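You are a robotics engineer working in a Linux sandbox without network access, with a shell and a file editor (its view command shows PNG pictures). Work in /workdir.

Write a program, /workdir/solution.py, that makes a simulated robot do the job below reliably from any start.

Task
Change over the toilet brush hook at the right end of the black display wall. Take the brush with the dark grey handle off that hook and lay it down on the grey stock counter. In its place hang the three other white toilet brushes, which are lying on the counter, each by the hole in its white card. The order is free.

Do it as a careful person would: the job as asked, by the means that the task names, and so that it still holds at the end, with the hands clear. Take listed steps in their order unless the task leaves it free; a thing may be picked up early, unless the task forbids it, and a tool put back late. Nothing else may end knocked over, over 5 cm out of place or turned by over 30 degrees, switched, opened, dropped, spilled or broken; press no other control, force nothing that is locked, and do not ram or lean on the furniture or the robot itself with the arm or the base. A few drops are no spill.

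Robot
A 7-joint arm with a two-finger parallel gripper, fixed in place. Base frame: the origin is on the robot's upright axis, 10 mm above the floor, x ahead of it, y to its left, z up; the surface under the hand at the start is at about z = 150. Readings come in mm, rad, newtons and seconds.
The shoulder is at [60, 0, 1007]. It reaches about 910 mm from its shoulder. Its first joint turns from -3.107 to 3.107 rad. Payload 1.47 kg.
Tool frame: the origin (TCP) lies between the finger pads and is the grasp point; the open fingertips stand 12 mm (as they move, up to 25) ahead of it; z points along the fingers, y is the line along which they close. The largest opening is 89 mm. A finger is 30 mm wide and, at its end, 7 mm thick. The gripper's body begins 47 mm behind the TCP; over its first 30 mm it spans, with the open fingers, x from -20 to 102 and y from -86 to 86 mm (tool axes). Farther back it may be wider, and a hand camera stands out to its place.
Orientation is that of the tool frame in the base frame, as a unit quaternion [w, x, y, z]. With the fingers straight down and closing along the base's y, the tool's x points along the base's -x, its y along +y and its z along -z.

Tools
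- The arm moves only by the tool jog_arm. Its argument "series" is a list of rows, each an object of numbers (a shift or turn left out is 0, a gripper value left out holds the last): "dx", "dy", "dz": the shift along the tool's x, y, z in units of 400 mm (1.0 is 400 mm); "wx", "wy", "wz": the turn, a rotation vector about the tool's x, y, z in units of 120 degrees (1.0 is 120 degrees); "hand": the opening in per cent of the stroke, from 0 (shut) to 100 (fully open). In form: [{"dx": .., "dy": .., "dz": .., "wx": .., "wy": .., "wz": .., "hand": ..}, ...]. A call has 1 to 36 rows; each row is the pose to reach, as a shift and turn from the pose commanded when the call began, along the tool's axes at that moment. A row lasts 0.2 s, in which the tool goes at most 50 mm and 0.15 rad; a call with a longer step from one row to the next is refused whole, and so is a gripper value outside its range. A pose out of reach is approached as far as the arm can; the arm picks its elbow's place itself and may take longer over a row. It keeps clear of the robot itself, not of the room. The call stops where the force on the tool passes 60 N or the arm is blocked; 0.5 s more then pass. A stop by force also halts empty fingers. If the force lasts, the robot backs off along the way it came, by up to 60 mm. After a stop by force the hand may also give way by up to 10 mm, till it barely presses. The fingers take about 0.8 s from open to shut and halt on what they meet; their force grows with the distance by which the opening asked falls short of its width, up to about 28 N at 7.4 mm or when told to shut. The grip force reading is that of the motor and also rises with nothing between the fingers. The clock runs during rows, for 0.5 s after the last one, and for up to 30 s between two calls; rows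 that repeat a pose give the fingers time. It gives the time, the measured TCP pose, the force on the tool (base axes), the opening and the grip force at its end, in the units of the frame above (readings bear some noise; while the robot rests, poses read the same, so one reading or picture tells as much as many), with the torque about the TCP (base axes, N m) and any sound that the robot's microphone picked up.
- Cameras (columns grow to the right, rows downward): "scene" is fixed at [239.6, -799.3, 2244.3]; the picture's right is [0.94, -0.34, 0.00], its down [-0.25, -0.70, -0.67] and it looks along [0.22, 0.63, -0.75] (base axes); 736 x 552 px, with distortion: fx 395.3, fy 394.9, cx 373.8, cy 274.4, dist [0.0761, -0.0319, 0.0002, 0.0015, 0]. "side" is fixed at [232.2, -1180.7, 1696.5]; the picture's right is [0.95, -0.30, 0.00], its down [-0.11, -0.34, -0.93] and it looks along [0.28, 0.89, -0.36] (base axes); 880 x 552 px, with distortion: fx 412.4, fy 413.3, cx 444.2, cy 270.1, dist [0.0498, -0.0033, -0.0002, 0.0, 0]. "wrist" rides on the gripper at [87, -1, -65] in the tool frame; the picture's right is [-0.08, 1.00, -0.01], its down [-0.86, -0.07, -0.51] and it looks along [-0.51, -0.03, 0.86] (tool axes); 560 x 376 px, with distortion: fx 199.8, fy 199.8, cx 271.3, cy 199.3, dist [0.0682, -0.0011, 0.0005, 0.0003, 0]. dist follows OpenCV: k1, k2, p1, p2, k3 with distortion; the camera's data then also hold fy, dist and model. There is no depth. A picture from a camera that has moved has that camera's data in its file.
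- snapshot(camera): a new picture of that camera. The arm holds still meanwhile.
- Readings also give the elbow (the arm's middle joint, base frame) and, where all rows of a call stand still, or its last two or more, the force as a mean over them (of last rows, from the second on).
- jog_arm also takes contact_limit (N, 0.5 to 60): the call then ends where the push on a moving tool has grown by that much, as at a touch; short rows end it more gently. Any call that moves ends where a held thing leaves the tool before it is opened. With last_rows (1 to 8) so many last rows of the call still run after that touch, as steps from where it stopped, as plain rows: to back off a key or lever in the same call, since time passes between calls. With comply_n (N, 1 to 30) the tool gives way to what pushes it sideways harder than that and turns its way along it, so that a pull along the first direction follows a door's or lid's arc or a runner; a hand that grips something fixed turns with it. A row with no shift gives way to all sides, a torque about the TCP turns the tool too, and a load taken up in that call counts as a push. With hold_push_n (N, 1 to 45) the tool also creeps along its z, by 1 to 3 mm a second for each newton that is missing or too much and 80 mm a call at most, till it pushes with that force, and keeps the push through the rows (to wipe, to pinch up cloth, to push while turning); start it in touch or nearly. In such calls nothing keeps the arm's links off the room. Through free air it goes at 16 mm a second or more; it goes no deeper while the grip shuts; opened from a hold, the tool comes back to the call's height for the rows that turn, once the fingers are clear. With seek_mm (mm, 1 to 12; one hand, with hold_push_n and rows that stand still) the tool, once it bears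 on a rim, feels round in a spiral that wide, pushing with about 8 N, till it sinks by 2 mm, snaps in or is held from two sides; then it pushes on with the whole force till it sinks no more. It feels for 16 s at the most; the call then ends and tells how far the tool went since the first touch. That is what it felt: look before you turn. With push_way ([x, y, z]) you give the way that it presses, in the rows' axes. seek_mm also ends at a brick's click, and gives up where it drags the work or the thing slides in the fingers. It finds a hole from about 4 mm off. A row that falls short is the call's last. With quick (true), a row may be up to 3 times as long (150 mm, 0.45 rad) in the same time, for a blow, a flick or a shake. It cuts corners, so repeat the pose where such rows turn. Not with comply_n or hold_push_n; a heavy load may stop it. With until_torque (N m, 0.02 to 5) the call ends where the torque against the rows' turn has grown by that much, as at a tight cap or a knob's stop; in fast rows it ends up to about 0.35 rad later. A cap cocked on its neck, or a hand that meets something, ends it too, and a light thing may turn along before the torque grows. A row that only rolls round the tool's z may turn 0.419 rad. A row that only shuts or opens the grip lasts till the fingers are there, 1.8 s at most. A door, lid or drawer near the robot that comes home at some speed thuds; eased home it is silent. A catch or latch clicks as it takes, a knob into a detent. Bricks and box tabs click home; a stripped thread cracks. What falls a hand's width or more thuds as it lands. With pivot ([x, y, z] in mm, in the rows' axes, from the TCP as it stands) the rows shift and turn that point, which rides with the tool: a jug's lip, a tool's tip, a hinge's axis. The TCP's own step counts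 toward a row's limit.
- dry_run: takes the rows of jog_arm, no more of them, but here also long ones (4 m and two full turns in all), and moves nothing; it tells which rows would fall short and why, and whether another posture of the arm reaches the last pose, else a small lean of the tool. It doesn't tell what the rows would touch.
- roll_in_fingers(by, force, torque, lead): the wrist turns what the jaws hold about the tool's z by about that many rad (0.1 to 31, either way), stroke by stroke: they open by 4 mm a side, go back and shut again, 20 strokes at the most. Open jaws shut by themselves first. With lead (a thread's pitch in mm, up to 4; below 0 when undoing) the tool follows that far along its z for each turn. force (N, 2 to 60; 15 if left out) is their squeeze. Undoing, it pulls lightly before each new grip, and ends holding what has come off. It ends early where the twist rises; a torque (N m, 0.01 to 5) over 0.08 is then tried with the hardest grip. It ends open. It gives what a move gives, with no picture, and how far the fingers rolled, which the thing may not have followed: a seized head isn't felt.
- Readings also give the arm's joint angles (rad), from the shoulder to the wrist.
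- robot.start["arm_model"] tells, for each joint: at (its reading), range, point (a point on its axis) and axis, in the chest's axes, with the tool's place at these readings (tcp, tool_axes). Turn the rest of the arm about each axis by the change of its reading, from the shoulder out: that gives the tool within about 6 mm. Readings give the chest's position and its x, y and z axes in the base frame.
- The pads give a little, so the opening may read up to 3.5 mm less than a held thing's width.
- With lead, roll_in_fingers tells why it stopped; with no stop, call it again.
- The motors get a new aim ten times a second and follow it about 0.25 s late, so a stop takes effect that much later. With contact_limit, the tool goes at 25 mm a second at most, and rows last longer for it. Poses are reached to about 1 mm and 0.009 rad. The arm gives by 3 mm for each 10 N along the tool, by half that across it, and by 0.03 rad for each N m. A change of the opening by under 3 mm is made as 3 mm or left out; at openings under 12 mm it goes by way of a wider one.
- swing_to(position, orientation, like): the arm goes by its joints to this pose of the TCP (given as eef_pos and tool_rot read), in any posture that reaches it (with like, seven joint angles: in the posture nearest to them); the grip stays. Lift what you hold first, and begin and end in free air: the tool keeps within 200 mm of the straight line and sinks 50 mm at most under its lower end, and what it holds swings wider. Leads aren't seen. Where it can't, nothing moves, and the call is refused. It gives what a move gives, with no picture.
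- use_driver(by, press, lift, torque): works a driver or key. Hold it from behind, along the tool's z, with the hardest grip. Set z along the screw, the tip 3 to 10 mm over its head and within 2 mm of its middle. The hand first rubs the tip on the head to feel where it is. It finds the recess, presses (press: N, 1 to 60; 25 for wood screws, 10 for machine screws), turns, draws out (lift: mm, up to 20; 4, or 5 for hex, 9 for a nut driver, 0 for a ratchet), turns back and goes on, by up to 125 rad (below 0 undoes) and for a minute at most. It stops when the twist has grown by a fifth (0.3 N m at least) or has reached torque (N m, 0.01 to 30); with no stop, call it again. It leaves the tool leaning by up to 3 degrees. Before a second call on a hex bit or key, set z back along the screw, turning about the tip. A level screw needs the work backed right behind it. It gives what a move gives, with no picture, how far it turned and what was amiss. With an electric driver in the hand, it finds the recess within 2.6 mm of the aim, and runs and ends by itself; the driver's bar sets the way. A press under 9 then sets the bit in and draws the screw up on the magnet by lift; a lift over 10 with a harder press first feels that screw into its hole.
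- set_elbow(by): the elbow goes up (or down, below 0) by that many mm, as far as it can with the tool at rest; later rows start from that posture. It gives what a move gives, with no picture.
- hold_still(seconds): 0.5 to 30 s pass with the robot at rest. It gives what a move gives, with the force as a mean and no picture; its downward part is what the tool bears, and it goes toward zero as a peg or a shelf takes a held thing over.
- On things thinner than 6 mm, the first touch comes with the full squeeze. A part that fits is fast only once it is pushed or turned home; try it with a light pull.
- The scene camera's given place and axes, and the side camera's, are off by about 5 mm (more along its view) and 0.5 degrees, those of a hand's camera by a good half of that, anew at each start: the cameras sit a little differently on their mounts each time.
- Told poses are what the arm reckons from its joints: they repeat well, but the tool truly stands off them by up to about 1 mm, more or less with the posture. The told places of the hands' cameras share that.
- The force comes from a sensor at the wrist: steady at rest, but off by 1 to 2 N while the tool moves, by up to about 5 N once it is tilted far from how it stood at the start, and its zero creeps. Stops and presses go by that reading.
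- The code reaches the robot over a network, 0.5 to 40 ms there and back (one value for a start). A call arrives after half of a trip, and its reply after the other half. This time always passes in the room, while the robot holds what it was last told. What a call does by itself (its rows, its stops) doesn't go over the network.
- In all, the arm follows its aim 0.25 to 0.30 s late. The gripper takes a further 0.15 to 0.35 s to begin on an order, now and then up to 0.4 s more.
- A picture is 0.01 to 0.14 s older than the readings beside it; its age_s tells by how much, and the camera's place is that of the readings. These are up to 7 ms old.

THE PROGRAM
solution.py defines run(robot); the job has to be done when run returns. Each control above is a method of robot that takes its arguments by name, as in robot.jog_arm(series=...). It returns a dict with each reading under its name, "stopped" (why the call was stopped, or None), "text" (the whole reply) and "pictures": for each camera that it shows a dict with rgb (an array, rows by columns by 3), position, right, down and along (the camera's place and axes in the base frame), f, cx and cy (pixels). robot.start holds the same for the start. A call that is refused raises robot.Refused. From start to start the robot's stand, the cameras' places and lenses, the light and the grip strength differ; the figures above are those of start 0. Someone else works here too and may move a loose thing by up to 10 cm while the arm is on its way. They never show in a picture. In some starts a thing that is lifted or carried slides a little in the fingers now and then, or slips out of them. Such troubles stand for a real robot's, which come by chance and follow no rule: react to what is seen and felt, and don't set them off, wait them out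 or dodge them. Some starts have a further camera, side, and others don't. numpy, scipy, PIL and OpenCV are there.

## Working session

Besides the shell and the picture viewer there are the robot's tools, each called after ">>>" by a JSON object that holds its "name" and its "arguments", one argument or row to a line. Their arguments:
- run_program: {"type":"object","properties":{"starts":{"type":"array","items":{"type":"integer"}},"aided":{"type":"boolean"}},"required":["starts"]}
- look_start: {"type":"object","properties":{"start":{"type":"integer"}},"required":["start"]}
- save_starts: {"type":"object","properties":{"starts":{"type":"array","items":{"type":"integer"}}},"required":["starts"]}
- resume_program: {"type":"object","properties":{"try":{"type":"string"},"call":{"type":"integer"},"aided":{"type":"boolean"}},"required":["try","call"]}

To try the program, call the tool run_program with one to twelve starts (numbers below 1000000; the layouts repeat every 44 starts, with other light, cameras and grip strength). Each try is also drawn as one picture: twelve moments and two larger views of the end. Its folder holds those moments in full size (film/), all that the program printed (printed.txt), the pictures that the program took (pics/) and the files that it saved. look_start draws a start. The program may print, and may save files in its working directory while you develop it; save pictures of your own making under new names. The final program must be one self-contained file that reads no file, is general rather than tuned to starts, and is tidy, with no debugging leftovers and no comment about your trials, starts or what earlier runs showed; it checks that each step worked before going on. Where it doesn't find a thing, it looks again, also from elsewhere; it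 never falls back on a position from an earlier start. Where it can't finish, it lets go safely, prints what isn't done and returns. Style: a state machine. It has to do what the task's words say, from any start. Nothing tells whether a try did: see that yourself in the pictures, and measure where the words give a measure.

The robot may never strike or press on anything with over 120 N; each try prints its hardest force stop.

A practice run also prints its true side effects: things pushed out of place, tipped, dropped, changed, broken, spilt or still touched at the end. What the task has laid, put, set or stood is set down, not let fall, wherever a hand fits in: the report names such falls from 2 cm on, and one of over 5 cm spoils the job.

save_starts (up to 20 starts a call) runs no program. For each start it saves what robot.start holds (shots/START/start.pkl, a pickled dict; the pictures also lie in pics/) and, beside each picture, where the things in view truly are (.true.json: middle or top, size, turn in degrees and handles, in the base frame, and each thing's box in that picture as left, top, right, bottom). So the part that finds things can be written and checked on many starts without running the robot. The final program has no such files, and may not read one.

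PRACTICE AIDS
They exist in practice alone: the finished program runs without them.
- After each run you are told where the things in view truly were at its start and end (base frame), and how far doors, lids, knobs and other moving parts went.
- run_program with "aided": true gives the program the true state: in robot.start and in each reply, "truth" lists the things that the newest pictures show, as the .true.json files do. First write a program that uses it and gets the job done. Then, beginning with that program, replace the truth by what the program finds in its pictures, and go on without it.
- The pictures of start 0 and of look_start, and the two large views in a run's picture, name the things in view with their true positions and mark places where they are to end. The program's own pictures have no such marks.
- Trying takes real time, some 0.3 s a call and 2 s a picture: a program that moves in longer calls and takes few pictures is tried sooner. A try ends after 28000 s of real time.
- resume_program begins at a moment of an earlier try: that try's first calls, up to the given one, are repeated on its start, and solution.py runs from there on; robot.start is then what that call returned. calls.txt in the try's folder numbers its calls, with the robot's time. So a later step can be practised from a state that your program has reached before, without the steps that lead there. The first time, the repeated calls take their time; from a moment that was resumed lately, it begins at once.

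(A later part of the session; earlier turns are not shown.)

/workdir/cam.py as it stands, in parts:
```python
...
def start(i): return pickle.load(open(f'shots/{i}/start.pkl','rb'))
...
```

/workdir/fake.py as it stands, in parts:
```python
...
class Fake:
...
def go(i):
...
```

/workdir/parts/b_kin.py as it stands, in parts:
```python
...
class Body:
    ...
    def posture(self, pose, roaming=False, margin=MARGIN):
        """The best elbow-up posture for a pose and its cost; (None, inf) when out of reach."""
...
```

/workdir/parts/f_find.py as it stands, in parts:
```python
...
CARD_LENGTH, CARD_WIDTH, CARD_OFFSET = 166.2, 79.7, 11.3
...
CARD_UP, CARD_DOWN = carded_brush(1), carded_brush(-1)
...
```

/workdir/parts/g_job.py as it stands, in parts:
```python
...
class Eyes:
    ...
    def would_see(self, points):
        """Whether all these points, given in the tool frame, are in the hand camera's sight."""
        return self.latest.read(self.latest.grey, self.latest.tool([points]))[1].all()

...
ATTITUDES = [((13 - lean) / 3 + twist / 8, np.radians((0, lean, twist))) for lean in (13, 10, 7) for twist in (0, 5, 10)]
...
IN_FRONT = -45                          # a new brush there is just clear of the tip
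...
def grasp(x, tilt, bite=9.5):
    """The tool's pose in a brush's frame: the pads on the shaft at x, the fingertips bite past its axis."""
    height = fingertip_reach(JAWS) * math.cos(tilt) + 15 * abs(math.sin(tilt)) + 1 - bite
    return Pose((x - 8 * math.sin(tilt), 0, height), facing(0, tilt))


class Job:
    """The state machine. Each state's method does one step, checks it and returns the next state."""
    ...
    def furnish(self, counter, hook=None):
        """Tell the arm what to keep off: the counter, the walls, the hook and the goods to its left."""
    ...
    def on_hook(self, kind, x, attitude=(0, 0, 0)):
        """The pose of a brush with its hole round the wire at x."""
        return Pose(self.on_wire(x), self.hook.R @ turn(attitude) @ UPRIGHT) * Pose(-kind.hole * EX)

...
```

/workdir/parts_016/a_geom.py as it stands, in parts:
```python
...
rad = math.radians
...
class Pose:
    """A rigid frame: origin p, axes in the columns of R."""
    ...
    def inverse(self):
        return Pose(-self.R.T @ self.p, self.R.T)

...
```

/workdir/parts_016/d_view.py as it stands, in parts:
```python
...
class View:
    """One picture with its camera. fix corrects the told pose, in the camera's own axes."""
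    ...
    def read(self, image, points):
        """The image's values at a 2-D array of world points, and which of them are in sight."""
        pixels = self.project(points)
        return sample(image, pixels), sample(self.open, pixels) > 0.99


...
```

```bash
cd /workdir && sed -n 1,330p parts/g_job.py
```

```text
# ---------------------------------------------------------------- looking around

class Eyes:
    """Takes pictures, and carries the hand camera to where they are taken."""

    SHIFTS = [np.zeros(3)] + [size * way for size in (-90, -50, -20, 20, 50, 90) for way in np.eye(3)]
    TURNS = list(itertools.product((0, -10, 10, -20, 20), repeat=2))

    def __init__(self, robot, arm):
        self.robot, self.arm = robot, arm
        self.fix = Pose()
        self.latest = View(robot.start["pictures"]["wrist"], tool=arm.pose, opening=arm.width)
        self.mount = arm.pose.inverse()(self.latest.pose.p)
        self.count, self.tag = 0, ""  #DBG

    def scene(self):
        return View(self.robot.snapshot(camera="scene")["pictures"]["scene"])

    def hand(self):
        picture = self.robot.snapshot(camera="wrist")["pictures"]["wrist"]
        self.latest = View(picture, self.fix, self.arm.pose, self.arm.width)
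        import pickle; self.count += 1; pickle.dump({"pictures": {"wrist": picture}, "pose": (self.arm.reading["eef_pos"], self.arm.reading["tool_rot"]), "q": self.arm.joints, "opening": self.arm.width, "fix": (self.fix.p, self.fix.R)}, open(f"w{self.count:03d}.pkl", "wb")); print(f"  pic {self.count}")  #DBG
        return self.latest

    def would_see(self, points):
        """Whether all these points, given in the tool frame, are in the hand camera's sight."""
        return self.latest.read(self.latest.grey, self.latest.tool([points]))[1].all()

    def tour(self, frame, stops, subject, stray):
        """Pictures of the subject's points from near each stop (camera place, heading, tilt) in a frame."""
        views = []
        for place, heading, tilt in stops:
            place = place + self.arm.dice.uniform(-stray, stray, 3)
            choices = []
            for left, up in self.TURNS:
                R = frame.R @ facing(rad(heading + left), rad(tilt + up))
                for shift in self.SHIFTS:
                    pose = Pose(frame(place + shift) - R @ self.mount, R)
                    if self.would_see(pose.inverse()(frame(subject))):
                        pose.note = (shift, left, up)  #DBG
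                        choices.append((np.linalg.norm(shift) / 25 + math.hypot(left, up) / 20, [pose], pose))
            pose = self.arm.easiest(choices, roaming=True)
            if not pose or pose.note[0].any() or any(pose.note[1:]): print("  stop changed", place, pose and pose.note)  #DBG
            if pose:
                self.arm.travel(pose)
                views.append(self.hand())
        if len(views) < min(2, len(stops)):
            raise Trouble("the camera cannot be brought into place")
        return views


# ---------------------------------------------------------------- the job

class State(enum.Enum):
    SURVEY = enum.auto()
    FIND_OLD = enum.auto()
    UNHOOK = enum.auto()
    LAY_DOWN = enum.auto()
    MEASURE_HOOK = enum.auto()
    PICK = enum.auto()
    HANG = enum.auto()
    CHECK_HOOK = enum.auto()
    CHECK_COUNTER = enum.auto()
    FINISH = enum.auto()


# Tours of the hand camera: its stops (place, heading, tilt), and points that it has to see.
# They are laid out round the middle of the counter's brushes, the hook's bend and the old brush's shaft.
CALIBRATION_TOUR = [((-40, 20, 330), 0, 40), ((-70, 150, 330), 90, -5)], [(0, 0, 0)]
COUNTER_TOUR = [((-110, 20, 380), -90, 25), ((-20, -70, 380), -80, 38), ((70, 100, 370), -70, 35)], [(0, 0, 0)]
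WIDE_TOUR = [((80, -60, 400), -70, 30), ((-20, 190, 380), -80, 35), ((-150, -120, 400), -90, 35)], [(0, 0, 0)]
WALL_TOUR = ([((-140, 260, 580), 55, 114), ((-270, 170, 610), 45, 111), ((-200, 280, 710), 45, 100)],
             [(0, 640, 480), (0, 640, 740)])
HOOK_TOUR = ([((-160, -76, 25), 0, 105), ((-145, -128, -22), 10, 118), ((-175, -92, -95), 0, 128)],
             [(-25, 3, 15), (40, 0, -5)])
SHAFT_TOUR = [((-170, -140, -30), 12, 120), ((-210, -20, -40), 0, 125)], [(0, 0, 15), (0, 0, -60)]

UPRIGHT = np.array([EZ, EY, -EX]).T     # a hanging brush's axes in the hook's frame
# Ways (cost, turn) to hold a brush at the hook's tip. Leaning by half the tip's rise suits the hole
# best; less lean or some twist leaves more room between the wrist and the robot's mast.
ATTITUDES = [((13 - lean) / 3 + twist / 8, np.radians((0, lean, twist))) for lean in (13, 10, 7) for twist in (0, 5, 10)]
SLOTS = (130, 82, 34)                   # where the new brushes go, behind the hook's bend
IN_FRONT = -45                          # a new brush there is just clear of the tip
BESIDE = np.array([-15, -105, 0])       # from there to where it waits
EYE_PLAY = 4                            # this lift puts the wire in the middle of the old brush's eye
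THREADED = 20                           # a brush there is safely on the hook
HOVER = 120                             # a brush this far above the counter is clear of the things on it
JAWS = 40                               # the opening for going round a shaft
LIKELY = 0.5                            # the least support for a fit where a thing is expected
SURE = 0.72                             # and where it is searched for

# How far a guessed pose may be off: three shifts, three turns.
LYING = (15, 15, 2, 0.1, 0.02, 0.1)
HANGING = (8, 8, 8, 0, 0.03, 0.03)
HELD = (15, 2, 4, 0.2, 0.15, 0.03)


def grasp(x, tilt, bite=9.5):
    """The tool's pose in a brush's frame: the pads on the shaft at x, the fingertips bite past its axis."""
    height = fingertip_reach(JAWS) * math.cos(tilt) + 15 * abs(math.sin(tilt)) + 1 - bite
    return Pose((x - 8 * math.sin(tilt), 0, height), facing(0, tilt))


class Job:
    """The state machine. Each state's method does one step, checks it and returns the next state."""

    PATIENCE = {State.PICK: 10, State.HANG: 6, State.LAY_DOWN: 6}
    MOST_STEPS = 70
    MOST_SHIFTS = 7

    def __init__(self, robot):
        self.robot = robot
        self.arm = Arm(robot)
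        self.eyes = Eyes(robot, self.arm)
        self.state = State.SURVEY
        self.failures = collections.Counter()
        self.counter = None         # frame on the counter's top amid the brushes, x to the wall
        self.counter_views = []     # pictures of the counter, kept while the hand stays there
        self.vacated = None         # where the held brush lay in those pictures
        self.hook = None            # frame at the hook's bend
        self.hook_measured = False
        self.grips = {}             # for each kind of new brush, the (cost, grasp) that reach the hook
        self.old_pose = None        # where the old brush was last known to be
        self.old_off = False
        self.old_lies = False
        self.shifts = 0             # how often a new brush was moved only to take it anew
        self.kind = None            # the kind of brush in the hand
        self.held = None            # its pose in the tool frame
        self.hung = {}              # the kind of brush at each taken place along the hook

    def run(self):
        steps = {State.SURVEY: self.survey, State.FIND_OLD: self.find_old, State.UNHOOK: self.unhook,
                 State.LAY_DOWN: self.lay_down, State.MEASURE_HOOK: self.measure_hook,
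                 State.PICK: self.pick, State.HANG: self.hang,
                 State.CHECK_HOOK: self.check_hook, State.CHECK_COUNTER: self.check_counter}
        for _ in range(self.MOST_STEPS):
            if self.state is State.FINISH:
                break
            print("==", self.state.name, self.arm.reading["time"])  #DBG
            try:
                self.state = steps[self.state]()
            except (Trouble, self.robot.Refused) as trouble:
                print(f"{self.state.name}: {trouble}")
                self.failures[self.state] += 1
                given_up = self.failures[self.state] >= self.PATIENCE.get(self.state, 4)
                self.state = State.FINISH if given_up else self.next_step()
        self.finish()

    def next_step(self):
        if self.kind and not self.gripping():
            self.hold(None)
        if self.kind:
            return State.LAY_DOWN
        if self.counter is None:
            return State.SURVEY
        if not self.old_off:
            return State.FIND_OLD
        if not self.hook_measured:
            return State.MEASURE_HOOK
        return State.PICK if len(self.hung) < len(SLOTS) else State.CHECK_COUNTER

    # ------------------------------------------------------------ states

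    def survey(self):
        """Find the counter by the brushes on it, and calibrate the hand camera on its top."""
        shoulder = self.arm.body.shoulder
        views = [self.eyes.scene()]
        if self.failures[State.SURVEY]:
            stops = [((200, 0, 330), heading, 45) for heading in (-100, -50, 0)]
            views += self.eyes.tour(Pose(shoulder), stops, [(200, 0, -100)], self.stray)
        worktop = np.r_[shoulder[:2], 905]
        spots = [(pose((-70, 0, -SHAFT_HEIGHT)), score) for view in views
                 for pose, score in spot_lying(view, worktop, 1050)]
        if not spots:
            raise Trouble("no brushes are seen")
        places, scores = map(np.array, zip(*spots))
        groups = (np.linalg.norm(places - places[:, None], axis=2) < 220) * scores ** 4
        middle = np.average(places, axis=0, weights=groups[groups.sum(axis=1).argmax()])
        bearing = math.atan2(*(middle - shoulder)[1::-1])
        counter = level(middle, bearing + (room_heading(views) - bearing) % rad(90))
        self.furnish(counter)
        self.arm.grip(JAWS)
        views = self.eyes.tour(counter, *COUNTER_TOUR, self.stray)
        views += self.eyes.tour(counter, *CALIBRATION_TOUR, self.stray)
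        self.eyes.fix, middle[2] = calibrate(views, middle)
        counter = level(middle, bearing + (room_heading(views) - bearing) % rad(90))
        if not find_lying(views[:3], counter):
            raise Trouble("no brushes are seen on the counter")
        self.counter = counter
        print("counter", show(counter))  #DBG
        return self.next_step()

    def find_old(self):
        """Find the dark-handled brush that hangs farthest to the right, and the hook through its eye."""
        room = Pose(self.arm.body.shoulder, self.counter.R)
        views = self.eyes.tour(self.counter, *WALL_TOUR, self.stray)
        fits = [OLD_BRUSH.fit(views, [Pose(place, room.R @ UPRIGHT)], HANGING)
                for place, _ in spot_hanging(views, room, (280, -100, 300), (850, 520, 750))]
        print("hanging", [(show(p), round(s, 2)) for p, s in fits])  #DBG
        poses = [pose for pose, share in fits if share > SURE]
        if not poses:
            raise Trouble("the brush with the dark grey handle is not seen")
        pose = min(poses, key=lambda pose: room.inverse()(pose.p)[1:].sum())
        eye = Pose(pose((OLD_BRUSH.hole + 4) * EX), room.R)
        self.furnish(self.counter, eye * Pose(-25 * EX))
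        views = self.eyes.tour(eye * Pose(-25 * EX), *HOOK_TOUR, self.stray / 2)
        views_of_shaft = self.eyes.tour(Pose(pose.p, room.R), *SHAFT_TOUR, self.stray)
        pose, share = OLD_BRUSH.fit(views_of_shaft, [pose], HANGING)
        eye = Pose(pose((OLD_BRUSH.hole + 4) * EX), room.R)
        hook, tip_share = fit_hook(views, eye, range(-10, -140, -10), (8, 2, 3, 0.003, 0.003, 0.003))
        print("old", show(pose), round(share, 2), "eye", show(eye), "hook", show(hook), round(tip_share, 2))  #DBG
        if share < LIKELY or tip_share < 0.3:
            raise Trouble("the hook's tip is not seen")
        self.old_pose, self.hook = pose, hook
        self.furnish(self.counter, hook)
        return State.UNHOOK

    def unhook(self):
        """Take the old brush at its balance point and draw it off the hook."""
        arm, pose = self.arm, self.old_pose
        out = self.on_hook(OLD_BRUSH, IN_FRONT - 35)
        grasps = [(abs(tilt - 45) / 5, grasp(OLD_BRUSH.balance, rad(tilt), 13)) for tilt in range(45, 10, -5)]
        grip = arm.easiest([(cost, [out * grip], grip) for cost, grip in grasps])
        if not grip:
            raise Trouble("the old brush is out of reach")
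        arm.grip(JAWS + 15)
        ready = pose * grip.shifted(80 * EZ)
        arm.travel(ready)
        again, share = OLD_BRUSH.fit([self.eyes.hand()], [pose], (8, 8, 1, 0, 0.003, 0.03))
        if share < LIKELY or np.linalg.norm(again.p - pose.p) > 5:
            raise Trouble("the old brush has moved")
        try:
            self.take(OLD_BRUSH, pose, grip)
            arm.line(arm.pose.shifted(EYE_PLAY * EZ), 1)
            depth, before = self.depth(), self.fit_held()[0](OLD_BRUSH.hole * EX)
            print("  depth", depth, show(arm.pose * self.held))  #DBG
            if not self.draw(IN_FRONT + 5) or np.linalg.norm(self.fit_held()[0](OLD_BRUSH.hole * EX) - before) > 16:
                if self.gripping():
                    self.draw(depth)
                raise Trouble("the old brush does not come off the hook")
            self.draw(IN_FRONT - 35)
        except Trouble:
            self.let_go(JAWS)
            arm.line(arm.pose.shifted(self.hook.R @ (-50, 0, 0)), 10)
            raise
        self.old_off = True
        arm.line(self.aside(arm.pose))
        return self.next_step()

    def lay_down(self):
        """Lay the held brush on a bare part of the counter."""
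        kind = self.kind
        if not self.counter_views:
            self.counter_views = self.eyes.tour(self.counter, *COUNTER_TOUR, self.stray)
            self.vacated = None
        views, self.counter_views = self.counter_views, []
        self.see_held()
        place = self.free_place(views) or self.free_place(views + self.eyes.tour(self.counter, *WIDE_TOUR, self.stray))
        if not place:
            raise Trouble("there is no room on the counter")
        print("  place", show(place * Pose(kind.balance * EX)))  #DBG
        self.set_down(place, 14)
        if kind is OLD_BRUSH:
            self.old_pose = level(place.p, place.yaw)
            if not self.see_old([self.eyes.hand()]):
                return State.CHECK_COUNTER
        return self.next_step()

    def measure_hook(self):
        """Measure the hook's tip closely, with the wrist posed much as it is for hanging."""
        views = self.eyes.tour(self.hook, *HOOK_TOUR, self.stray / 2)
        hook, share = fit_hook(views, Pose(self.hook.p, self.counter.R), (0, -10, 10, -20, 20),
                               (8, 4, 4, 0.003, 0.003, 0.003))
        print("hook", show(hook), round(share, 2))  #DBG
        for i in range(len(views)): print("   without", i, show(fit_hook(views[:i] + views[i + 1:], hook, (0,), (8, 4, 4, 0.003, 0.003, 0.003))[0]))  #DBG
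        if share < LIKELY:
            raise Trouble("the hook's tip is not seen")
        self.hook, self.hook_measured = hook, True
        self.grips = self.grips or {kind: self.grips_for_hanging(kind) for kind in (CARD_UP, CARD_DOWN)}
        return self.next_step()

    def pick(self):
        """Pick up a new brush: to hang it, or else to lay it where it can be taken for hanging."""
        arm = self.arm
        arm.grip(JAWS)
        self.counter_views = self.eyes.tour(self.counter, *COUNTER_TOUR, self.stray)
        brushes = find_lying(self.counter_views, self.counter)
        if not brushes:
            raise Trouble("no new brush is seen on the counter")
        choice = arm.easiest([choice for brush in brushes for choice in self.ways_to_take(*brush)])
        if not choice:
            raise Trouble("no new brush is within reach")
        kind, pose, grip, for_hanging = choice
        print("  take", kind is CARD_UP, show(pose), grip.p.round(), round(math.degrees(math.asin(grip.R[0, 2]))), for_hanging)  #DBG
        for move, height in ((arm.travel, HOVER), (arm.line, 40)):
            move(arm.within_reach((pose * grip).shifted(height * EZ)))
            again, share = kind.fit([self.eyes.hand()], [pose], (5, 5, 0.5, 0.02, 0.004, 0.03))
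            print("  again", show(again), round(share, 2))  #DBG
            if share < LIKELY or np.linalg.norm(again.p - pose.p) > 5:
                self.rise()
                raise Trouble("the brush has moved")
            pose = again
        try:
            self.take(kind, pose, grip)
        except Trouble:
            self.let_go(JAWS)
            raise
        finally:
            self.rise()
        self.vacated = pose
        self.shifts += not for_hanging
        if not self.gripping():
            raise Trouble("the brush slipped out")
        return State.HANG if for_hanging and self.see_held() else State.LAY_DOWN

    def hang(self):
        """Thread the held brush's hole over the hook's tip, slide it to its place and let it go."""
        arm, kind = self.arm, self.kind
        self.counter_views = []
        attitude = arm.easiest([(cost, [self.on_hook(kind, IN_FRONT, attitude) * self.held.inverse()], attitude)
                                for cost, attitude in ATTITUDES])
        print("  attitude", attitude is None or np.degrees(attitude))  #DBG
        if attitude is None:
            raise Trouble("the hook is out of reach with this grasp")
        arm.travel(self.aside(self.on_hook(kind, IN_FRONT, attitude) * self.held.inverse()))
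        self.see_held()
        slot = max(set(SLOTS) - set(self.hung))
        try:
```

```bash
cd /workdir && sed -n 331,640p parts/g_job.py
```

```text
            offsets = ((0, 0, 0), (0, 0, 0), (0, 0, -3), (0, 0, 3), (0, 3, 0), (0, -3, 0))
            if not any(self.thread(attitude, self.hook.R @ offset) for offset in offsets):
                raise Trouble("the hole does not go over the hook")
            self.seat(slot, attitude)
        except Trouble:
            if self.gripping():
                self.hook_measured = False
                self.draw(IN_FRONT)
                arm.line(self.aside(arm.pose))
                raise
        self.hung[slot] = kind
        away = self.hook.R @ (min(-45, IN_FRONT - self.depth()), 0, 0)
        self.let_go(JAWS)
        arm.line(arm.pose.shifted(away), 10)
        guesses = [self.on_hook(kind, slot, (0, rad(swing), 0)) for swing in (0, -4, 4)]
        pose, share = kind.fit([self.eyes.hand()], guesses, (3, 8, 8, 0.2, 0.05, 0.05))
        hole = self.hook.inverse()(pose(kind.hole * EX))
        print("  hangs", hole.round(1), kind.shares, show(pose))  #DBG
        if share < LIKELY or np.linalg.norm(hole[1:]) > 12 or len(self.hung) == len(SLOTS):
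            return State.CHECK_HOOK
        return self.next_step()

    def check_hook(self):
        """Count from the side how many of the brushes that were let go do hang on the hook."""
        views = self.eyes.tour(self.counter, *WALL_TOUR, self.stray)
        shafts = []
        for x in range(0, SLOTS[0] + 40, 12):
            pose, share = SHAFT.fit(views, [self.on_hook(SHAFT, x)], (0, 8, 8, 0, 0.05, 0.05))
            place = self.hook.inverse()(pose(SHAFT.balance * EX))
            if share > LIKELY and abs(place[1]) < 20 and all(abs(place[0] - other) > 15 for other in shafts):
                print("  shaft", place.round(1), round(share, 2))  #DBG
                shafts.append(place[0])
        if len(shafts) < len(self.hung):
            self.failures[self.state] += 1
            if self.failures[self.state] % 2:
                return State.CHECK_HOOK
            self.hung = dict(list(self.hung.items())[:len(shafts)])
        return self.next_step()

    def check_counter(self):
        """See that the old brush lies on the counter."""
        if not self.see_old(self.eyes.tour(self.counter, *COUNTER_TOUR, self.stray)):
            raise Trouble("the old brush is not seen on the counter")
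        return State.FINISH if len(self.hung) == len(SLOTS) else self.next_step()

    def finish(self):
        """Put down whatever is still held, and tell what is left undone."""
        for yaw in (0, 180, 90, -90):
            if self.kind and self.gripping():
                try:
                    self.set_down(self.counter * level(self.kind.height * EZ, rad(yaw)) * Pose(-self.kind.balance * EX), 60)
                except (Trouble, self.robot.Refused) as trouble:
                    print(f"FINISH: {trouble}")
        undone = [text for done, text in (
            (self.old_off, "the brush with the dark grey handle has not been taken off the hook"),
            (self.old_lies, "the brush with the dark grey handle is not seen lying on the counter"),
            (len(self.hung) == len(SLOTS), f"only {len(self.hung)} of the {len(SLOTS)} new brushes hang on the hook"),
            (not self.gripping(), "a brush is still in the hand")) if not done]
        print("Not done: " + "; ".join(undone) if undone else "Done: the hook is changed over.")

    # ------------------------------------------------------------ shared steps

    @property
    def stray(self):
        """Each new attempt at a state looks from somewhere else."""
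        return min(40, 15 * self.failures[self.state])

    def furnish(self, counter, hook=None):
        """Tell the arm what to keep off: the counter, the walls, the hook and the goods to its left."""
        far, body = 2000, self.arm.body
        body.walls = [(counter, (330, -far, -far), (far, far, far)), (counter, (200, 170, -far), (far, far, far))]
        body.goods = [(counter, (-290, -far, -far), (far, 170, 40)), (counter, (-far, -far, -far), (far, far, -70))]
        if hook:
            body.walls += [(hook, (85, 105, -90), (far, far, far)), (hook, (-60, 270, -far), (far, far, far)),
                           (hook, (-far, -12, -far), (-255, far, -475))]
            body.goods += [(hook, (-20, -10, -10), (far, 10, 150)), (hook, (8, -45, -450), (far, 45, 0))]
        else:
            body.goods += [(counter, (-40, 560, 290), (far, far, far)), (counter, (-far, 605, -far), (-240, far, 280))]

    def gripping(self):
        return 12 < self.arm.width < 26

    def hold(self, kind, held=None):
        self.kind, self.held = kind, held
        self.arm.body.load = np.c_[held(kind.discs * (1, 1, 0)), kind.discs[:, 2]] if kind else np.zeros((0, 4))

    def let_go(self, opening):
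        self.arm.grip(opening)
        self.hold(None)

    def rise(self):
        """Go straight up from the counter."""
        for height, pace in ((35, 8), (HOVER - 35, 20)):
            self.arm.line(self.arm.within_reach(self.arm.pose.shifted(height * EZ)), pace)

    def take(self, kind, pose, grip):
        """Go round a brush's shaft and close on it."""
        self.arm.line(self.arm.within_reach(pose * grip.shifted(35 * EZ)))
        if not self.arm.line(pose * grip, 3, contact_limit=6):
            raise Trouble("the fingers do not get round the shaft")
        self.arm.grip(0)
        print("  grip", self.arm.width, self.arm.reading["force"], self.arm.reading["gripper_force"])  #DBG
        if not self.gripping():
            raise Trouble("the fingers did not close on the shaft")
        self.hold(kind, self.arm.pose.inverse() * pose)

    def set_down(self, place, highest):
        """Lower the held brush till it rests at a place, at most highest above it, and let go."""
        arm = self.arm
        above = arm.within_reach((place * self.held.inverse()).shifted(HOVER * EZ))
        arm.travel(above)
        self.see_held()
        goal = place * self.held.inverse()
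        arm.line(arm.within_reach(goal.shifted(50 * EZ)))
        arm.line(goal.shifted(-14 * EZ), 2, contact_limit=2.5)
        print("  laid at", round(arm.pose.p[2] - goal.p[2], 1), bool(arm.reading["stopped"]), arm.reading["force"])  #DBG
        if self.gripping() and not (arm.reading["stopped"] and arm.pose.p[2] < goal.p[2] + highest):
            arm.line(above)
            raise Trouble("the brush does not come to rest on the counter's top")
        self.let_go(JAWS - 6)
        self.rise()

    def see_old(self, views):
        """Tell whether the old brush lies on the counter near where it was laid."""
        shifts = sorted(itertools.product(range(-120, 121, 20), repeat=2), key=np.linalg.norm)
        guesses = [self.old_pose * Pose((x, y, 0)) for x, y in shifts]
        pose, share = OLD_BRUSH.fit(views, guesses, (10, 10, 4, 0, 0.03, 0.1))
        print("  old lies", show(pose), share)  #DBG
        self.old_lies = share > SURE
        return self.old_lies

    def fit_held(self):
        """How a new picture shows the brush to sit in the fingers, and how well."""
        if not self.gripping():
            raise Trouble("the brush slipped out")
        view = self.eyes.hand()
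        spread = np.multiply(HELD, (1, 1, 1, self.kind is not OLD_BRUSH, 1, 1))
        guesses = [view.tool * Pose(R=turn(rad(swing) * EY)) * self.held * Pose(slip * EX)
                   for swing in (0, -10, 10, -20, 20) for slip in (0, -15, 15, -30)]
        pose, share = self.kind.fit([view], guesses, spread)
        new = view.tool.inverse() * pose; d = self.held.inverse() * new; print("  held", self.kind.shares, "hole", new(self.kind.hole * EX).round(1), "d", d(self.kind.balance * EX).round(1) - self.kind.balance * EX, np.degrees(turn_vector(d.R)).round(1), self.arm.width)  #DBG
        return view.tool.inverse() * pose, share

    def see_held(self):
        """Note how the brush sits in the fingers now; tell whether the picture showed it."""
        held, share = self.fit_held()
        if share > LIKELY:
            self.hold(self.kind, held)
        return share > LIKELY

    def on_wire(self, x):
        """The point of the hook's wire at x; beyond the tip the way levels off."""
        return self.hook((x, 0, np.interp(x, (1.5 * TIP[0], 0), (1.5 * TIP[2], 0))))

    def on_hook(self, kind, x, attitude=(0, 0, 0)):
        """The pose of a brush with its hole round the wire at x."""
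        return Pose(self.on_wire(x), self.hook.R @ turn(attitude) @ UPRIGHT) * Pose(-kind.hole * EX)

    def depth(self):
        """How far behind the hook's bend the held brush's hole is."""
        return self.hook.inverse()((self.arm.pose * self.held)(self.kind.hole * EX))[0]

    def aside(self, front):
        """The easiest tool pose to the right of one in front of the hook: there is room for a swing."""
        poses = [level(front.p + self.hook.R @ BESIDE, rad(yaw)) * Pose(R=front.R) for yaw in (-20, -10, 0, 10)]
        return min(poses, key=lambda pose: round(self.arm.body.posture(pose)[1], 0))

    def draw(self, depth):
        """Shift the held brush along the wire to a depth; tell whether it went freely."""
        start, now = self.arm.pose, self.depth()
        return self.arm.follow([start.shifted(self.on_wire(x) - self.on_wire(now))
                                for x in np.linspace(now, depth, 30)], contact_limit=10)

    def thread(self, attitude, offset):
        """One try at the hook's tip. A miss swings the brush in the fingers, which the camera sees."""
        arm, kind = self.arm, self.kind

        def tool(x):
            return self.on_hook(kind, x, attitude).shifted(offset) * self.held.inverse()

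        if not (arm.line(tool(IN_FRONT - 3), 5, contact_limit=6) and self.see_held() and arm.line(tool(IN_FRONT), 5)):
            raise Trouble("the card cannot be brought before the hook")
        for begin, end in ((IN_FRONT + 3, -8), (-6, THREADED)):
            print("  hole at", self.hook.inverse()((arm.pose * self.held)(kind.hole * EX)).round(1), arm.reading["force"])  #DBG
            hole = self.held(kind.hole * EX)
            free = arm.follow([tool(x) for x in range(begin, end + 1, 2)], contact_limit=6)
            if not (self.see_held() and free and np.linalg.norm(self.held(kind.hole * EX) - hole) < 5):
                print("  MISS", arm.reading["stopped"])  #DBG
                self.draw(IN_FRONT - 5)
                return False
        return True

    def seat(self, slot, attitude):
        """Slide the threaded brush to its place, turning it upright, and lower it till the hook bears it."""
        arm, kind = self.arm, self.kind
        arm.follow([self.on_hook(kind, THREADED + share * (slot - THREADED), (1 - share) * attitude) * self.held.inverse()
                    for share in np.linspace(0, 1, 24)], contact_limit=10)
        print("  slid", arm.reading["stopped"], arm.reading["force"], show(arm.pose * self.held * Pose(kind.hole * EX, UPRIGHT.T)))  #DBG
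        before = arm.feel()
        for _ in range(10):
            arm.line(arm.pose.shifted(-1.2 * EZ))
            if arm.reading["force"][2] - before[2] > 1.5:
                print("  borne", arm.reading["force"], self.hook.inverse()((arm.pose * self.held)(kind.hole * EX)).round(1))  #DBG
                return
        raise Trouble("the hook does not bear the brush")

    def grips_for_hanging(self, kind):
        """Grasps, each with a cost, that reach the hook and leave the card's lower end in the camera's sight."""
        corners = [(20, y, kind.face * CARD_OFFSET) for y in (-45, 45)]
        grips = []
        for tilt, shift in itertools.product(range(20, 46, 5), (0, 8, 16)):
            grip, cost = grasp(kind.balance + shift, rad(tilt)), abs(tilt - 35) / 10 + shift / 10
            if self.eyes.would_see(grip.inverse()(corners)):
                fronts = [(extra, self.on_hook(kind, IN_FRONT, attitude) * grip) for extra, attitude in ATTITUDES]
                best = self.arm.easiest([(extra, [front], (extra, front)) for extra, front in fronts])
                if best:
                    grips.append((cost + best[0] + self.arm.body.posture(best[1])[1], grip))
        return grips

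    def ways_to_take(self, kind, pose):
        """Choices of grasp for a lying brush; those that only serve to move it come last."""
        for cost, grip in self.grips[kind]:
            yield cost, [pose * grip], (kind, pose, grip, True)
        for tilt, shift in itertools.product(range(-35, 21, 5), (0, 12)) if self.shifts < self.MOST_SHIFTS else ():
            grip = grasp(kind.balance + shift, rad(tilt))
            yield 20 + abs(tilt - 10) / 10 + shift / 10, [pose * grip], (kind, pose, grip, False)

    def free_place(self, views):
        """The pose on the counter at which the held brush has room and is within easy reach."""
        kind, cell, half = self.kind, 1.5, 480
        plan = self.counter(floor_plan(np.zeros(3), half, cell))
        bare, top = bare_counter(views, plan)
        if self.vacated:
            for middle, radius in zip(self.vacated(kind.discs * (1, 1, 0)), kind.discs[:, 2]):
                bare |= np.linalg.norm((plan - middle)[..., :2], axis=2) < radius + 12
        bare &= top
        room = np.float32(ndimage.distance_transform_edt(bare) - ndimage.distance_transform_edt(~bare)) * cell
        now = self.held.inverse()
        if kind is OLD_BRUSH:
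            ways = [((roll / 12) ** 2, roll, [now]) for roll in (0, -10, 10, -20, 20)]
        else:
            later = sorted(self.grips[kind], key=lambda way: way[0])[:1] + self.grips[kind][:1]
            later += [(15, grasp(kind.balance, rad(10))), (18, grasp(kind.balance, rad(-10)))]
            ways = [(cost, 0, [now, grip]) for cost, grip in later]
        spots = floor_plan(kind.height * EZ, half - 100, 10).reshape(-1, 3)
        choices = []
        for (cost, roll, grips), yaw in itertools.product(ways, range(0, 360, 5)):
            turned = Pose(R=turn(rad(yaw) * EZ) @ turn(rad(roll) * EX)) * Pose(-kind.balance * EX)
            discs = spots[:, None, :2] + turned(kind.discs * (1, 1, 0))[:, :2]
            gaps = (sample(room, (discs + half) / cell) - kind.discs[:, 2]).min(axis=1)
            stretch = np.max([self.arm.body.stretch(self.counter * turned * grip, spots @ self.counter.R.T)
                              for grip in grips], axis=0)
            costs = cost + (np.maximum(0, 25 - gaps) / 8) ** 2 + (np.maximum(0, stretch - 590) / 30) ** 2
            costs[(gaps < -10) | (stretch > 643)] = math.inf
            if costs.min() < math.inf:
                place = self.counter * turned.shifted(spots[costs.argmin()])
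                choices.append((costs.min(), [place * grip for grip in grips], place))
        place = self.arm.easiest(choices)
        im = np.uint8(np.dstack([views[0].read(views[0].grey, plan)[0] * .6 + 90 * bare] * 3)); [cv2.circle(im, tuple(np.int32((self.counter.inverse()(place(d * (1, 1, 0)))[:2] + half) / cell).tolist()), int(d[2] / cell), (0, 0, 255)) for d in kind.discs if place]; cv2.imwrite(f"map{self.eyes.count:03d}.png", im[::-1])  #DBG
        return place


def find_lying(views, counter):
    """The new brushes that lie on the counter, each as (kind, pose)."""
    found = []
    tried = []  #DBG
    spots = sorted((spot for view in views for spot in spot_lying(view, counter.p, 560)), key=lambda s: -s[1])
    for guess, _ in spots[:16]:
        if any(np.all(np.abs(pose.inverse()(guess.p)) < (120, 20, 40)) for _, pose in found):
            continue
        kind = CARD_DOWN if handle_shows(views, guess) else CARD_UP
        pose, share = kind.fit(views, [guess * Pose(x * EX) for x in (0, -15, 15)], LYING)
        tried.append(kind.shares)  #DBG
        if share > SURE:
            found.append((kind, pose))
            print("  lying", kind is CARD_UP, show(pose), kind.shares, round(_, 2))  #DBG
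    print("  tried", [min(t) for t in tried])  #DBG
    return found


def handle_shows(views, pose):
    """Whether a lying brush has its coloured handle on top of its card."""
    card = pose([[(x, y, 5) for x in range(70, 125, 5)] for y in range(-20, 21, 2)])
    ratios = []
    for view in views:
        pale, seen = view.read(view.pale, card)
        if seen.all():
            ratios.append(pale.mean(axis=1).min() / (pale.mean(axis=1).max() + 1))
    print("  handle", np.round(ratios, 2))  #DBG
    return bool(ratios) and np.median(ratios) < 0.6


TRUE = [Pose()]  #DBG
def show(P): P = TRUE[0].inverse() * P; return f"{P.p.round(1)} {np.degrees(Rotation.from_matrix(P.R @ UPRIGHT.T if P.R[2, 0] > .8 else P.R).as_euler('xyz')).round(1)}"  #DBG
def run(robot):
    import builtins; log = open("log.txt", "w"); globals()["print"] = lambda *a: (builtins.print(*a, file=log, flush=True), len(a) == 1 and ": " in a[0] and builtins.print(a[0][:110]))  #DBG
    np.set_printoptions(precision=2, suppress=True, linewidth=200)  #DBG
    for o in robot.start.get("truth") or []:  #DBG
        if o["name"] == "brush hook": TRUE[0] = level(o["top"], rad(o["yaw"] + 90))  #DBG
    Job(robot).run()
```

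```bash
cd /workdir && cat fake.py; cat dev.py; ls; ls runs | tail -30
```

```text
# offline motion check: kinematic robot, perception replaced by truth
exec(open('dev.py').read())
import io,contextlib,re
os.makedirs('/tmp/fk',exist_ok=True)
def quat(R): x,y,z,w=Rotation.from_matrix(R).as_quat(); return [w,x,y,z]
class Fake:
    class Refused(Exception): pass
    def __init__(s,i):
        s.i=i; s.start=start(i); O,H,th=truth(i); s.F=F=Pose(O,H); s.b=Body(s.start); s.q=np.array(s.start['joint angles']); s.w=89; s.t=0
        s.b.walls=[(F,(-368,-1800,-1700),(228,-484,-775)),(F,(100,-450,-2000),(500,2000,1000)),(F,(228,-2000,-2000),(500,2000,1000)),(F,(-900,-10,-2000),(-395,1000,-480)),(F,(-45,105,-90),(200,200,400))]
        s.b.goods=[(F,(-153,-5,-10),(200,5,140)),(F,(-122,-45,-450),(200,40,0)),(F,(-368,-1800,-1700),(228,-484,-725))]
        s.M=pose_of(s.start).inverse()*View(s.start['pictures']['wrist']).pose
        bs=sorted([F.inverse()(o['centre']) for o in th if 'curved' in o['name']],key=lambda c:-c[1])
        s.things=[[k,F*level((c[0],c[1]-5*sg,-738.5),rad(yaw))*Pose((67.5,0,0))] for c,yaw,k,sg in zip(bs,(0,180,180),(CARD_UP,CARD_UP,CARD_DOWN),(1,-1,1))]
        s.things.append([OLD_BRUSH,F*Pose((-111,3,-141),UPRIGHT)]); s.held=None; s.minc=999; s.mins=999; s.maxs=0; s.fz=0; s.path=0
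    def pose(s): p,R,_,_=s.b.forward(s.q); return Pose(p[0],R[0])
    def reply(s):
        P=s.pose(); s.t+=1
        if s.held: s.held[0][1]=P*s.held[1]
        return {'eef_pos':P.p,'tool_rot':quat(P.R),'joint angles':s.q,'grip_width':s.w,'stopped':None,'time':s.t,'force':[0,0,s.fz],'gripper_force':0}
    def set_elbow(s,by):
        s.q=s.b.posture(s.pose())[0]; return s.reply()
    def hold_still(s,seconds): s.fz=0; return s.reply()
    def swing_to(s,position,orientation,like):
        q=np.array(like); path=np.linspace(s.q,q,20); s.b.load=s.job.arm.body.load; c=s.b.clearance(path,True).min(); s.path+=np.abs(q-s.q).max()
        if c<10:
            k=s.b.clearance(path,True).argmin(); ce,ra,pl,Rr=s.b.spheres(path[k:k+1]); ce=np.r_[ce[0],pl+s.b.load[:,:3]@Rr[0].T]; ra=np.r_[ra,s.b.load[:,3]]
            g=np.array([box_distance(f.inverse()(ce),lo,hi)-ra for f,lo,hi in s.b.walls+s.b.goods]); a,b=np.unravel_index(g.argmin(),g.shape)
            print('!swing clearance',round(c),s.job.state.name,'k',k,'box',a,'sphere',b,s.F.inverse()(ce[b]).round(),round(g.min()),'call',s.t)
        s.mins=min(s.mins,c); s.q=q; return s.reply()
    def jog_arm(s,series,contact_limit=None):
        P=s.pose(); s.fz+=.5; last=Pose()
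        for r in series:
            if 'hand' in r:
                s.w=r['hand']*.89; s.held=None
                if r['hand']==0: s.w=19; t=min(s.things,key=lambda t:np.linalg.norm(t[1](-100*EX)-P.p)); s.held=(t,P.inverse()*t[1])
            D=Pose(np.array([r.get(k,0) for k in('dx','dy','dz')])*400,turn(np.array([r.get(k,0) for k in('wx','wy','wz')])*rad(120)))
            st=last.inverse()*D; last=D
            if np.linalg.norm(st.p)>50 or np.linalg.norm(turn_vector(st.R))>.15: raise s.Refused('step')
            q=s.b.solve(P*D,s.q)
            if not len(q): print('!jog unreachable',s.job.state.name); break
            s.q=q[0]; c=s.b.clearance(q,False)[0]; s.minc=min(s.minc,c); s.maxs=max(s.maxs,s.b.strain(q)[0])
            if contact_limit==2.5 and (P*D*s.held[1]).p[2]<s.F.p[2]-750+s.held[0][0].height: return dict(s.reply(),stopped='touch')
        return s.reply()
    def snapshot(s,camera):
        p=dict(s.start['pictures'][camera])
        if camera=='wrist':
            C=s.pose()*s.M; p.update(position=C.p,right=C.R[:,0],down=C.R[:,1],along=C.R[:,2])
        return {'pictures':{camera:p}}
_r=Arm._route
def _route(self,begin,end,bends):
    if bends==2 and not os.path.exists(f:='/tmp/fk/q_%d.pkl'%abs(hash(tuple(np.r_[begin,end].round(1))))):
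        b=self.body; pickle.dump((self.robot.i,begin,end,[(f_.p,f_.R,l,h) for f_,l,h in b.walls],[(f_.p,f_.R,l,h) for f_,l,h in b.goods],b.load),open(f,'wb'))
    return _r(self,begin,end,bends)
Arm._route=_route
def go(i):
    r=Fake(i); F=r.F; TRUE[0]=F; G=globals()
    G['calibrate']=lambda v,c:(Pose(),F.p[2]-750)
    G['room_heading']=lambda v:F.yaw%rad(90)
    G['spot_lying']=lambda v,c,h:[(t[1],.3) for t in r.things[:3]]
    G['find_lying']=lambda v,c:[tuple(t) for t in r.things[:3] if t[1].p[2]<1000]
    G['spot_hanging']=lambda vs,*a:[(r.things[3][1].p,1)] if all(v.read(v.grey,r.things[3][1]([[(-80,0,0),(80,0,0)]]))[1].all() for v in vs) else []
    G['fit_hook']=lambda *a:(F*Pose((-133,0,-3.7)),1)
    def fit(k,views,poses,*a): k.shares=[]; return min((t[1] for t in r.things),key=lambda p:np.linalg.norm(p.p-poses[0].p)),1
    Brush.fit=fit
    def bare(views,plan):
        h=F.inverse()(plan); b=(h[...,0]>-362)&(h[...,0]<222)&(h[...,1]<-490)&(h[...,1]>-915)
        for k,p in r.things:
            if p.p[2]<940:
                for d in k.discs: b&=np.linalg.norm((plan-p(d*(1,1,0)))[...,:2],axis=2)>d[2]
        return b,b|True
    G['bare_counter']=bare
    out=io.StringIO(); t=time.time(); os.chdir('/tmp/fk')
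    with contextlib.redirect_stdout(out): r.job=j=Job(r); j.run()
    os.chdir('/workdir')
    L=out.getvalue().splitlines(); open(f'/tmp/fk/log{i}.txt','w').write(out.getvalue())
    print(f'#{i} hung {len(j.hung)} swing {r.mins:.0f} jog {r.minc:.0f} strain {r.maxs:.1f} calls {r.t} pics {j.eyes.count} path {r.path:.0f} vias {sum(l.startswith("VIA") for l in L)} cpu {time.time()-t:.0f}',' '.join(l.split(']')[-1].strip()[:4] for l in L if l.startswith("  take")),[l[15:-1] for l in L if l.startswith("  attitude") and "13.  0." not in l],flush=True)
    seen=set()
    for l in L:
        if re.match(r'[A-Z_]+:|!|VIA [23]|.*None$',l) and 'swing ' not in l[:9].replace('!swing','') and l not in seen and 'laid' not in l: print('    ',l); seen.add(l)
for i in map(int,sys.argv[1:]): go(i)
import glob,pickle,time,sys,os
for f in sorted(glob.glob('/workdir/parts/*.py')): exec(compile(open(f).read(),f,'exec'))
from cam import truth,start,grid
np.set_printoptions(precision=2,suppress=True,linewidth=200)
def lv(f,fix=None,opening=89):
    o=pickle.load(open(f,'rb')); n,p=list(o['pictures'].items())[0]
    T=pose_of({'eef_pos':o['pose'][0],'tool_rot':o['pose'][1]})
    if 'fix' in o and fix is None: fix=Pose(*o['fix'])
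    v=View(p,fix,T,o.get('opening',opening)) if n=='wrist' else View(p)
    v.truth=o.get('truth'); return v
def orth(v,P,xr,yr,res,st=10,g=1):
    xs=np.arange(xr[0],xr[1],res); ys=np.arange(yr[1],yr[0],-res)
    uv=v.project(P(xs[None,:,None]*EX+ys[:,None,None]*EY)).astype(np.float32)
    return grid(cv2.remap(v.rgb,uv[...,0],uv[...,1],cv2.INTER_CUBIC)[:,:,::-1].clip(0,255).copy(),xr,yr,res,st,g)
__pycache__
base.py
cam.py
crop.py
dev.py
ed.py
ex1.py
ex2.py
ex3.py
ex4.py
ex5.py
ex6.py
ex7.py
ex8.py
ex9.py
exlib.py
exm.sh
fake.py
fix28.pkl
fk.sh
hd.sh
lg.sh
mk.sh
mont.py
parts
parts_012
parts_013
parts_016
pics
reach.py
runs
shots
sm.sh
sol_012.py
solution.py
start0
stats.py
t1.py
t10.py
t11.py
t12.py
t13.py
t14.py
t15.py
t16.py
t17.py
t18.py
t19.py
t2.py
t20.py
t21.py
t22.py
t23.py
t3.py
t4.py
t5.py
t6.py
t7.py
t8.py
t9.py
v
008_start28
009_start28
010_start28
011_start28
012_start28
013_start16
013_start21
013_start24
013_start6
014_start16
015_start28
016_start16
016_start21
016_start24
016_start6
017_start101
017_start102
017_start103
017_start105
017_start106
017_start107
017_start108
017_start110
018_start105
018_start21
019_start21
020_start101
021_start110
022_start107
022_start108
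```

```bash
cd /workdir && cat > t24.py <<'E'
exec(open('fake.py').read().split("def go(i)")[0])
for i in (0,5,21):
    r=Fake(i); j=Job(r); r.job=j
    j.eyes.latest=View(r.start["pictures"]["wrist"], tool=j.arm.pose, opening=19)
    print('start',i)
    for kind in (CARD_UP,CARD_DOWN):
        corners = [(20, y, kind.face * CARD_OFFSET) for y in (-45, 45)]
        print(' face',kind.face,{t:min([s for s in range(-40,60,2) if j.eyes.would_see(grasp(kind.balance+s,rad(t)).inverse()(corners))]) for t in range(15,51,5)})
for i in range(44):
    r=Fake(i); j=Job(r); r.job=j; F=r.F
    j.counter=F*Pose((-115,-645,-750)); j.hook=F*Pose((-133,0,-3.7)); j.furnish(j.counter,j.hook)
    out=''
    for kind in (CARD_UP,CARD_DOWN):
        for t in range(20,46,5):
            grip=grasp(kind.balance-4,rad(t))
            c=min((e+j.arm.body.posture(j.on_hook(kind,IN_FRONT,a)*grip)[1]) for e,a in ATTITUDES[::4])
            out+=f'{min(c,99):5.1f}'
        out+=' |'
    print(i,out,flush=True)
E
OMP_NUM_THREADS=1 timeout 550 python3 t24.py
```

```text
start 0
 face 1 {15: 22, 20: 16, 25: 8, 30: -2, 35: -14, 40: -30, 45: -40, 50: -40}
 face -1 {15: 10, 20: 2, 25: -10, 30: -22, 35: -38, 40: -40, 45: -40, 50: -40}
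start 5
 face 1 {15: 18, 20: 10, 25: 4, 30: -6, 35: -20, 40: -36, 45: -40, 50: -40}
 face -1 {15: 6, 20: -4, 25: -14, 30: -26, 35: -40, 40: -40, 45: -40, 50: -40}
start 21
 face 1 {15: 14, 20: 6, 25: -2, 30: -14, 35: -30, 40: -40, 45: -40, 50: -40}
 face -1 {15: 0, 20: -10, 25: -22, 30: -36, 35: -40, 40: -40, 45: -40, 50: -40}
0   0.0  0.0  0.0  0.0  0.0  0.0 |  0.0  0.0  0.0  0.0  0.0  0.0 |
1   0.0  0.0  0.0  0.0  0.0  0.0 |  0.0  0.0  0.0  0.0  0.0  0.0 |
2   0.0  0.0  0.0  0.0  0.0  0.0 |  0.0  0.0  0.0  0.0  0.0  0.0 |
3   0.0  0.0  0.0  0.0  0.0  0.0 |  0.0  0.0  0.0  0.0  0.0  0.0 |
4   5.6  5.2  4.7  3.8  3.5  3.5 |  5.6  5.2  4.7  3.8  3.5  3.5 |
5   0.0  0.0  0.0  0.0  0.0  0.0 |  0.0  0.0  0.0  0.0  0.0  0.0 |
6  17.0 14.5 13.3 10.0  8.2  6.9 | 17.0 14.5 13.3 10.0  8.2  6.9 |
7   0.0  0.0  0.0  0.0  0.0  0.0 |  0.0  0.0  0.0  0.0  0.0  0.0 |
8   0.0  0.0  0.0  0.0  0.0  0.0 |  0.0  0.0  0.0  0.0  0.0  0.0 |
9   0.0  0.0  0.0  0.0  0.0  0.0 |  0.0  0.0  0.0  0.0  0.0  0.0 |
10   0.3  0.4  0.4  0.4  0.6  0.6 |  0.3  0.4  0.4  0.4  0.6  0.6 |
11   0.1  0.1  0.1  0.1  0.1  0.1 |  0.1  0.1  0.1  0.1  0.1  0.1 |
12   0.0  0.0  0.0  0.0  0.0  0.0 |  0.0  0.0  0.0  0.0  0.0  0.0 |
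13   0.0  0.0  0.0  0.0  0.0  0.0 |  0.0  0.0  0.0  0.0  0.0  0.0 |
14   0.1  0.1  0.1  0.0  0.0  0.2 |  0.1  0.1  0.1  0.0  0.0  0.2 |
15   0.0  0.0  0.0  0.0  0.0  0.0 |  0.0  0.0  0.0  0.0  0.0  0.0 |
16   0.0  0.0  0.0  0.0  0.0  0.0 |  0.0  0.0  0.0  0.0  0.0  0.0 |
17   0.0  0.0  0.0  0.0  0.0  0.1 |  0.0  0.0  0.0  0.0  0.0  0.1 |
18   0.0  0.0  0.0  0.0  0.0  0.0 |  0.0  0.0  0.0  0.0  0.0  0.0 |
19   0.0  0.0  0.0  0.0  0.0  0.0 |  0.0  0.0  0.0  0.0  0.0  0.0 |
20   0.0  0.0  0.0  0.0  0.0  0.0 |  0.0  0.0  0.0  0.0  0.0  0.0 |
21   3.7  3.5  2.5  2.0  1.9  0.8 |  3.7  3.5  2.5  2.0  1.9  0.8 |
22   0.0  0.0  0.0  0.0  0.0  0.0 |  0.0  0.0  0.0  0.0  0.0  0.0 |
23   0.0  0.0  0.0  0.0  0.0  0.0 |  0.0  0.0  0.0  0.0  0.0  0.0 |
24   0.4  0.4  0.4  0.5  0.6  0.7 |  0.4  0.4  0.4  0.5  0.6  0.7 |
25   0.0  0.0  0.0  0.0  0.0  0.0 |  0.0  0.0  0.0  0.0  0.0  0.0 |
26   0.0  0.0  0.0  0.0  0.0  0.0 |  0.0  0.0  0.0  0.0  0.0  0.0 |
27   0.0  0.0  0.0  0.0  0.0  0.0 |  0.0  0.0  0.0  0.0  0.0  0.0 |
28   0.0  0.0  0.0  0.0  0.0  0.0 |  0.0  0.0  0.0  0.0  0.0  0.0 |
29   0.0  0.0  0.0  0.0  0.0  0.0 |  0.0  0.0  0.0  0.0  0.0  0.0 |
30   0.0  0.0  0.0  0.0  0.0  0.0 |  0.0  0.0  0.0  0.0  0.0  0.0 |
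31   5.2  4.4  3.9  3.5  3.4  3.4 |  5.2  4.4  3.9  3.5  3.4  3.4 |
32   0.0  0.0  0.0  0.0  0.0  0.0 |  0.0  0.0  0.0  0.0  0.0  0.0 |
33   0.0  0.0  0.0  0.0  0.0  0.0 |  0.0  0.0  0.0  0.0  0.0  0.0 |
34   0.0  0.0  0.0  0.0  0.0  0.0 |  0.0  0.0  0.0  0.0  0.0  0.0 |
35   0.0  0.0  0.0  0.0  0.0  0.0 |  0.0  0.0  0.0  0.0  0.0  0.0 |
36   0.0  0.0  0.0  0.0  0.0  0.0 |  0.0  0.0  0.0  0.0  0.0  0.0 |
37   1.7  1.3  0.6  0.1  0.0  0.0 |  1.7  1.3  0.6  0.1  0.0  0.0 |
38   4.1  4.0  3.7  3.0  3.0  2.9 |  4.1  4.0  3.7  3.0  3.0  2.9 |
39   0.0  0.0  0.0  0.0  0.0  0.0 |  0.0  0.0  0.0  0.0  0.0  0.0 |
40   0.0  0.0  0.0  0.0  0.0  0.0 |  0.0  0.0  0.0  0.0  0.0  0.0 |
41   0.0  0.0  0.0  0.0  0.0  0.0 |  0.0  0.0  0.0  0.0  0.0  0.0 |
42   0.0  0.0  0.0  0.0  0.0  0.0 |  0.0  0.0  0.0  0.0  0.0  0.0 |
43   0.0  0.0  0.0  0.0  0.0  0.0 |  0.0  0.0  0.0  0.0  0.0  0.0 |
```

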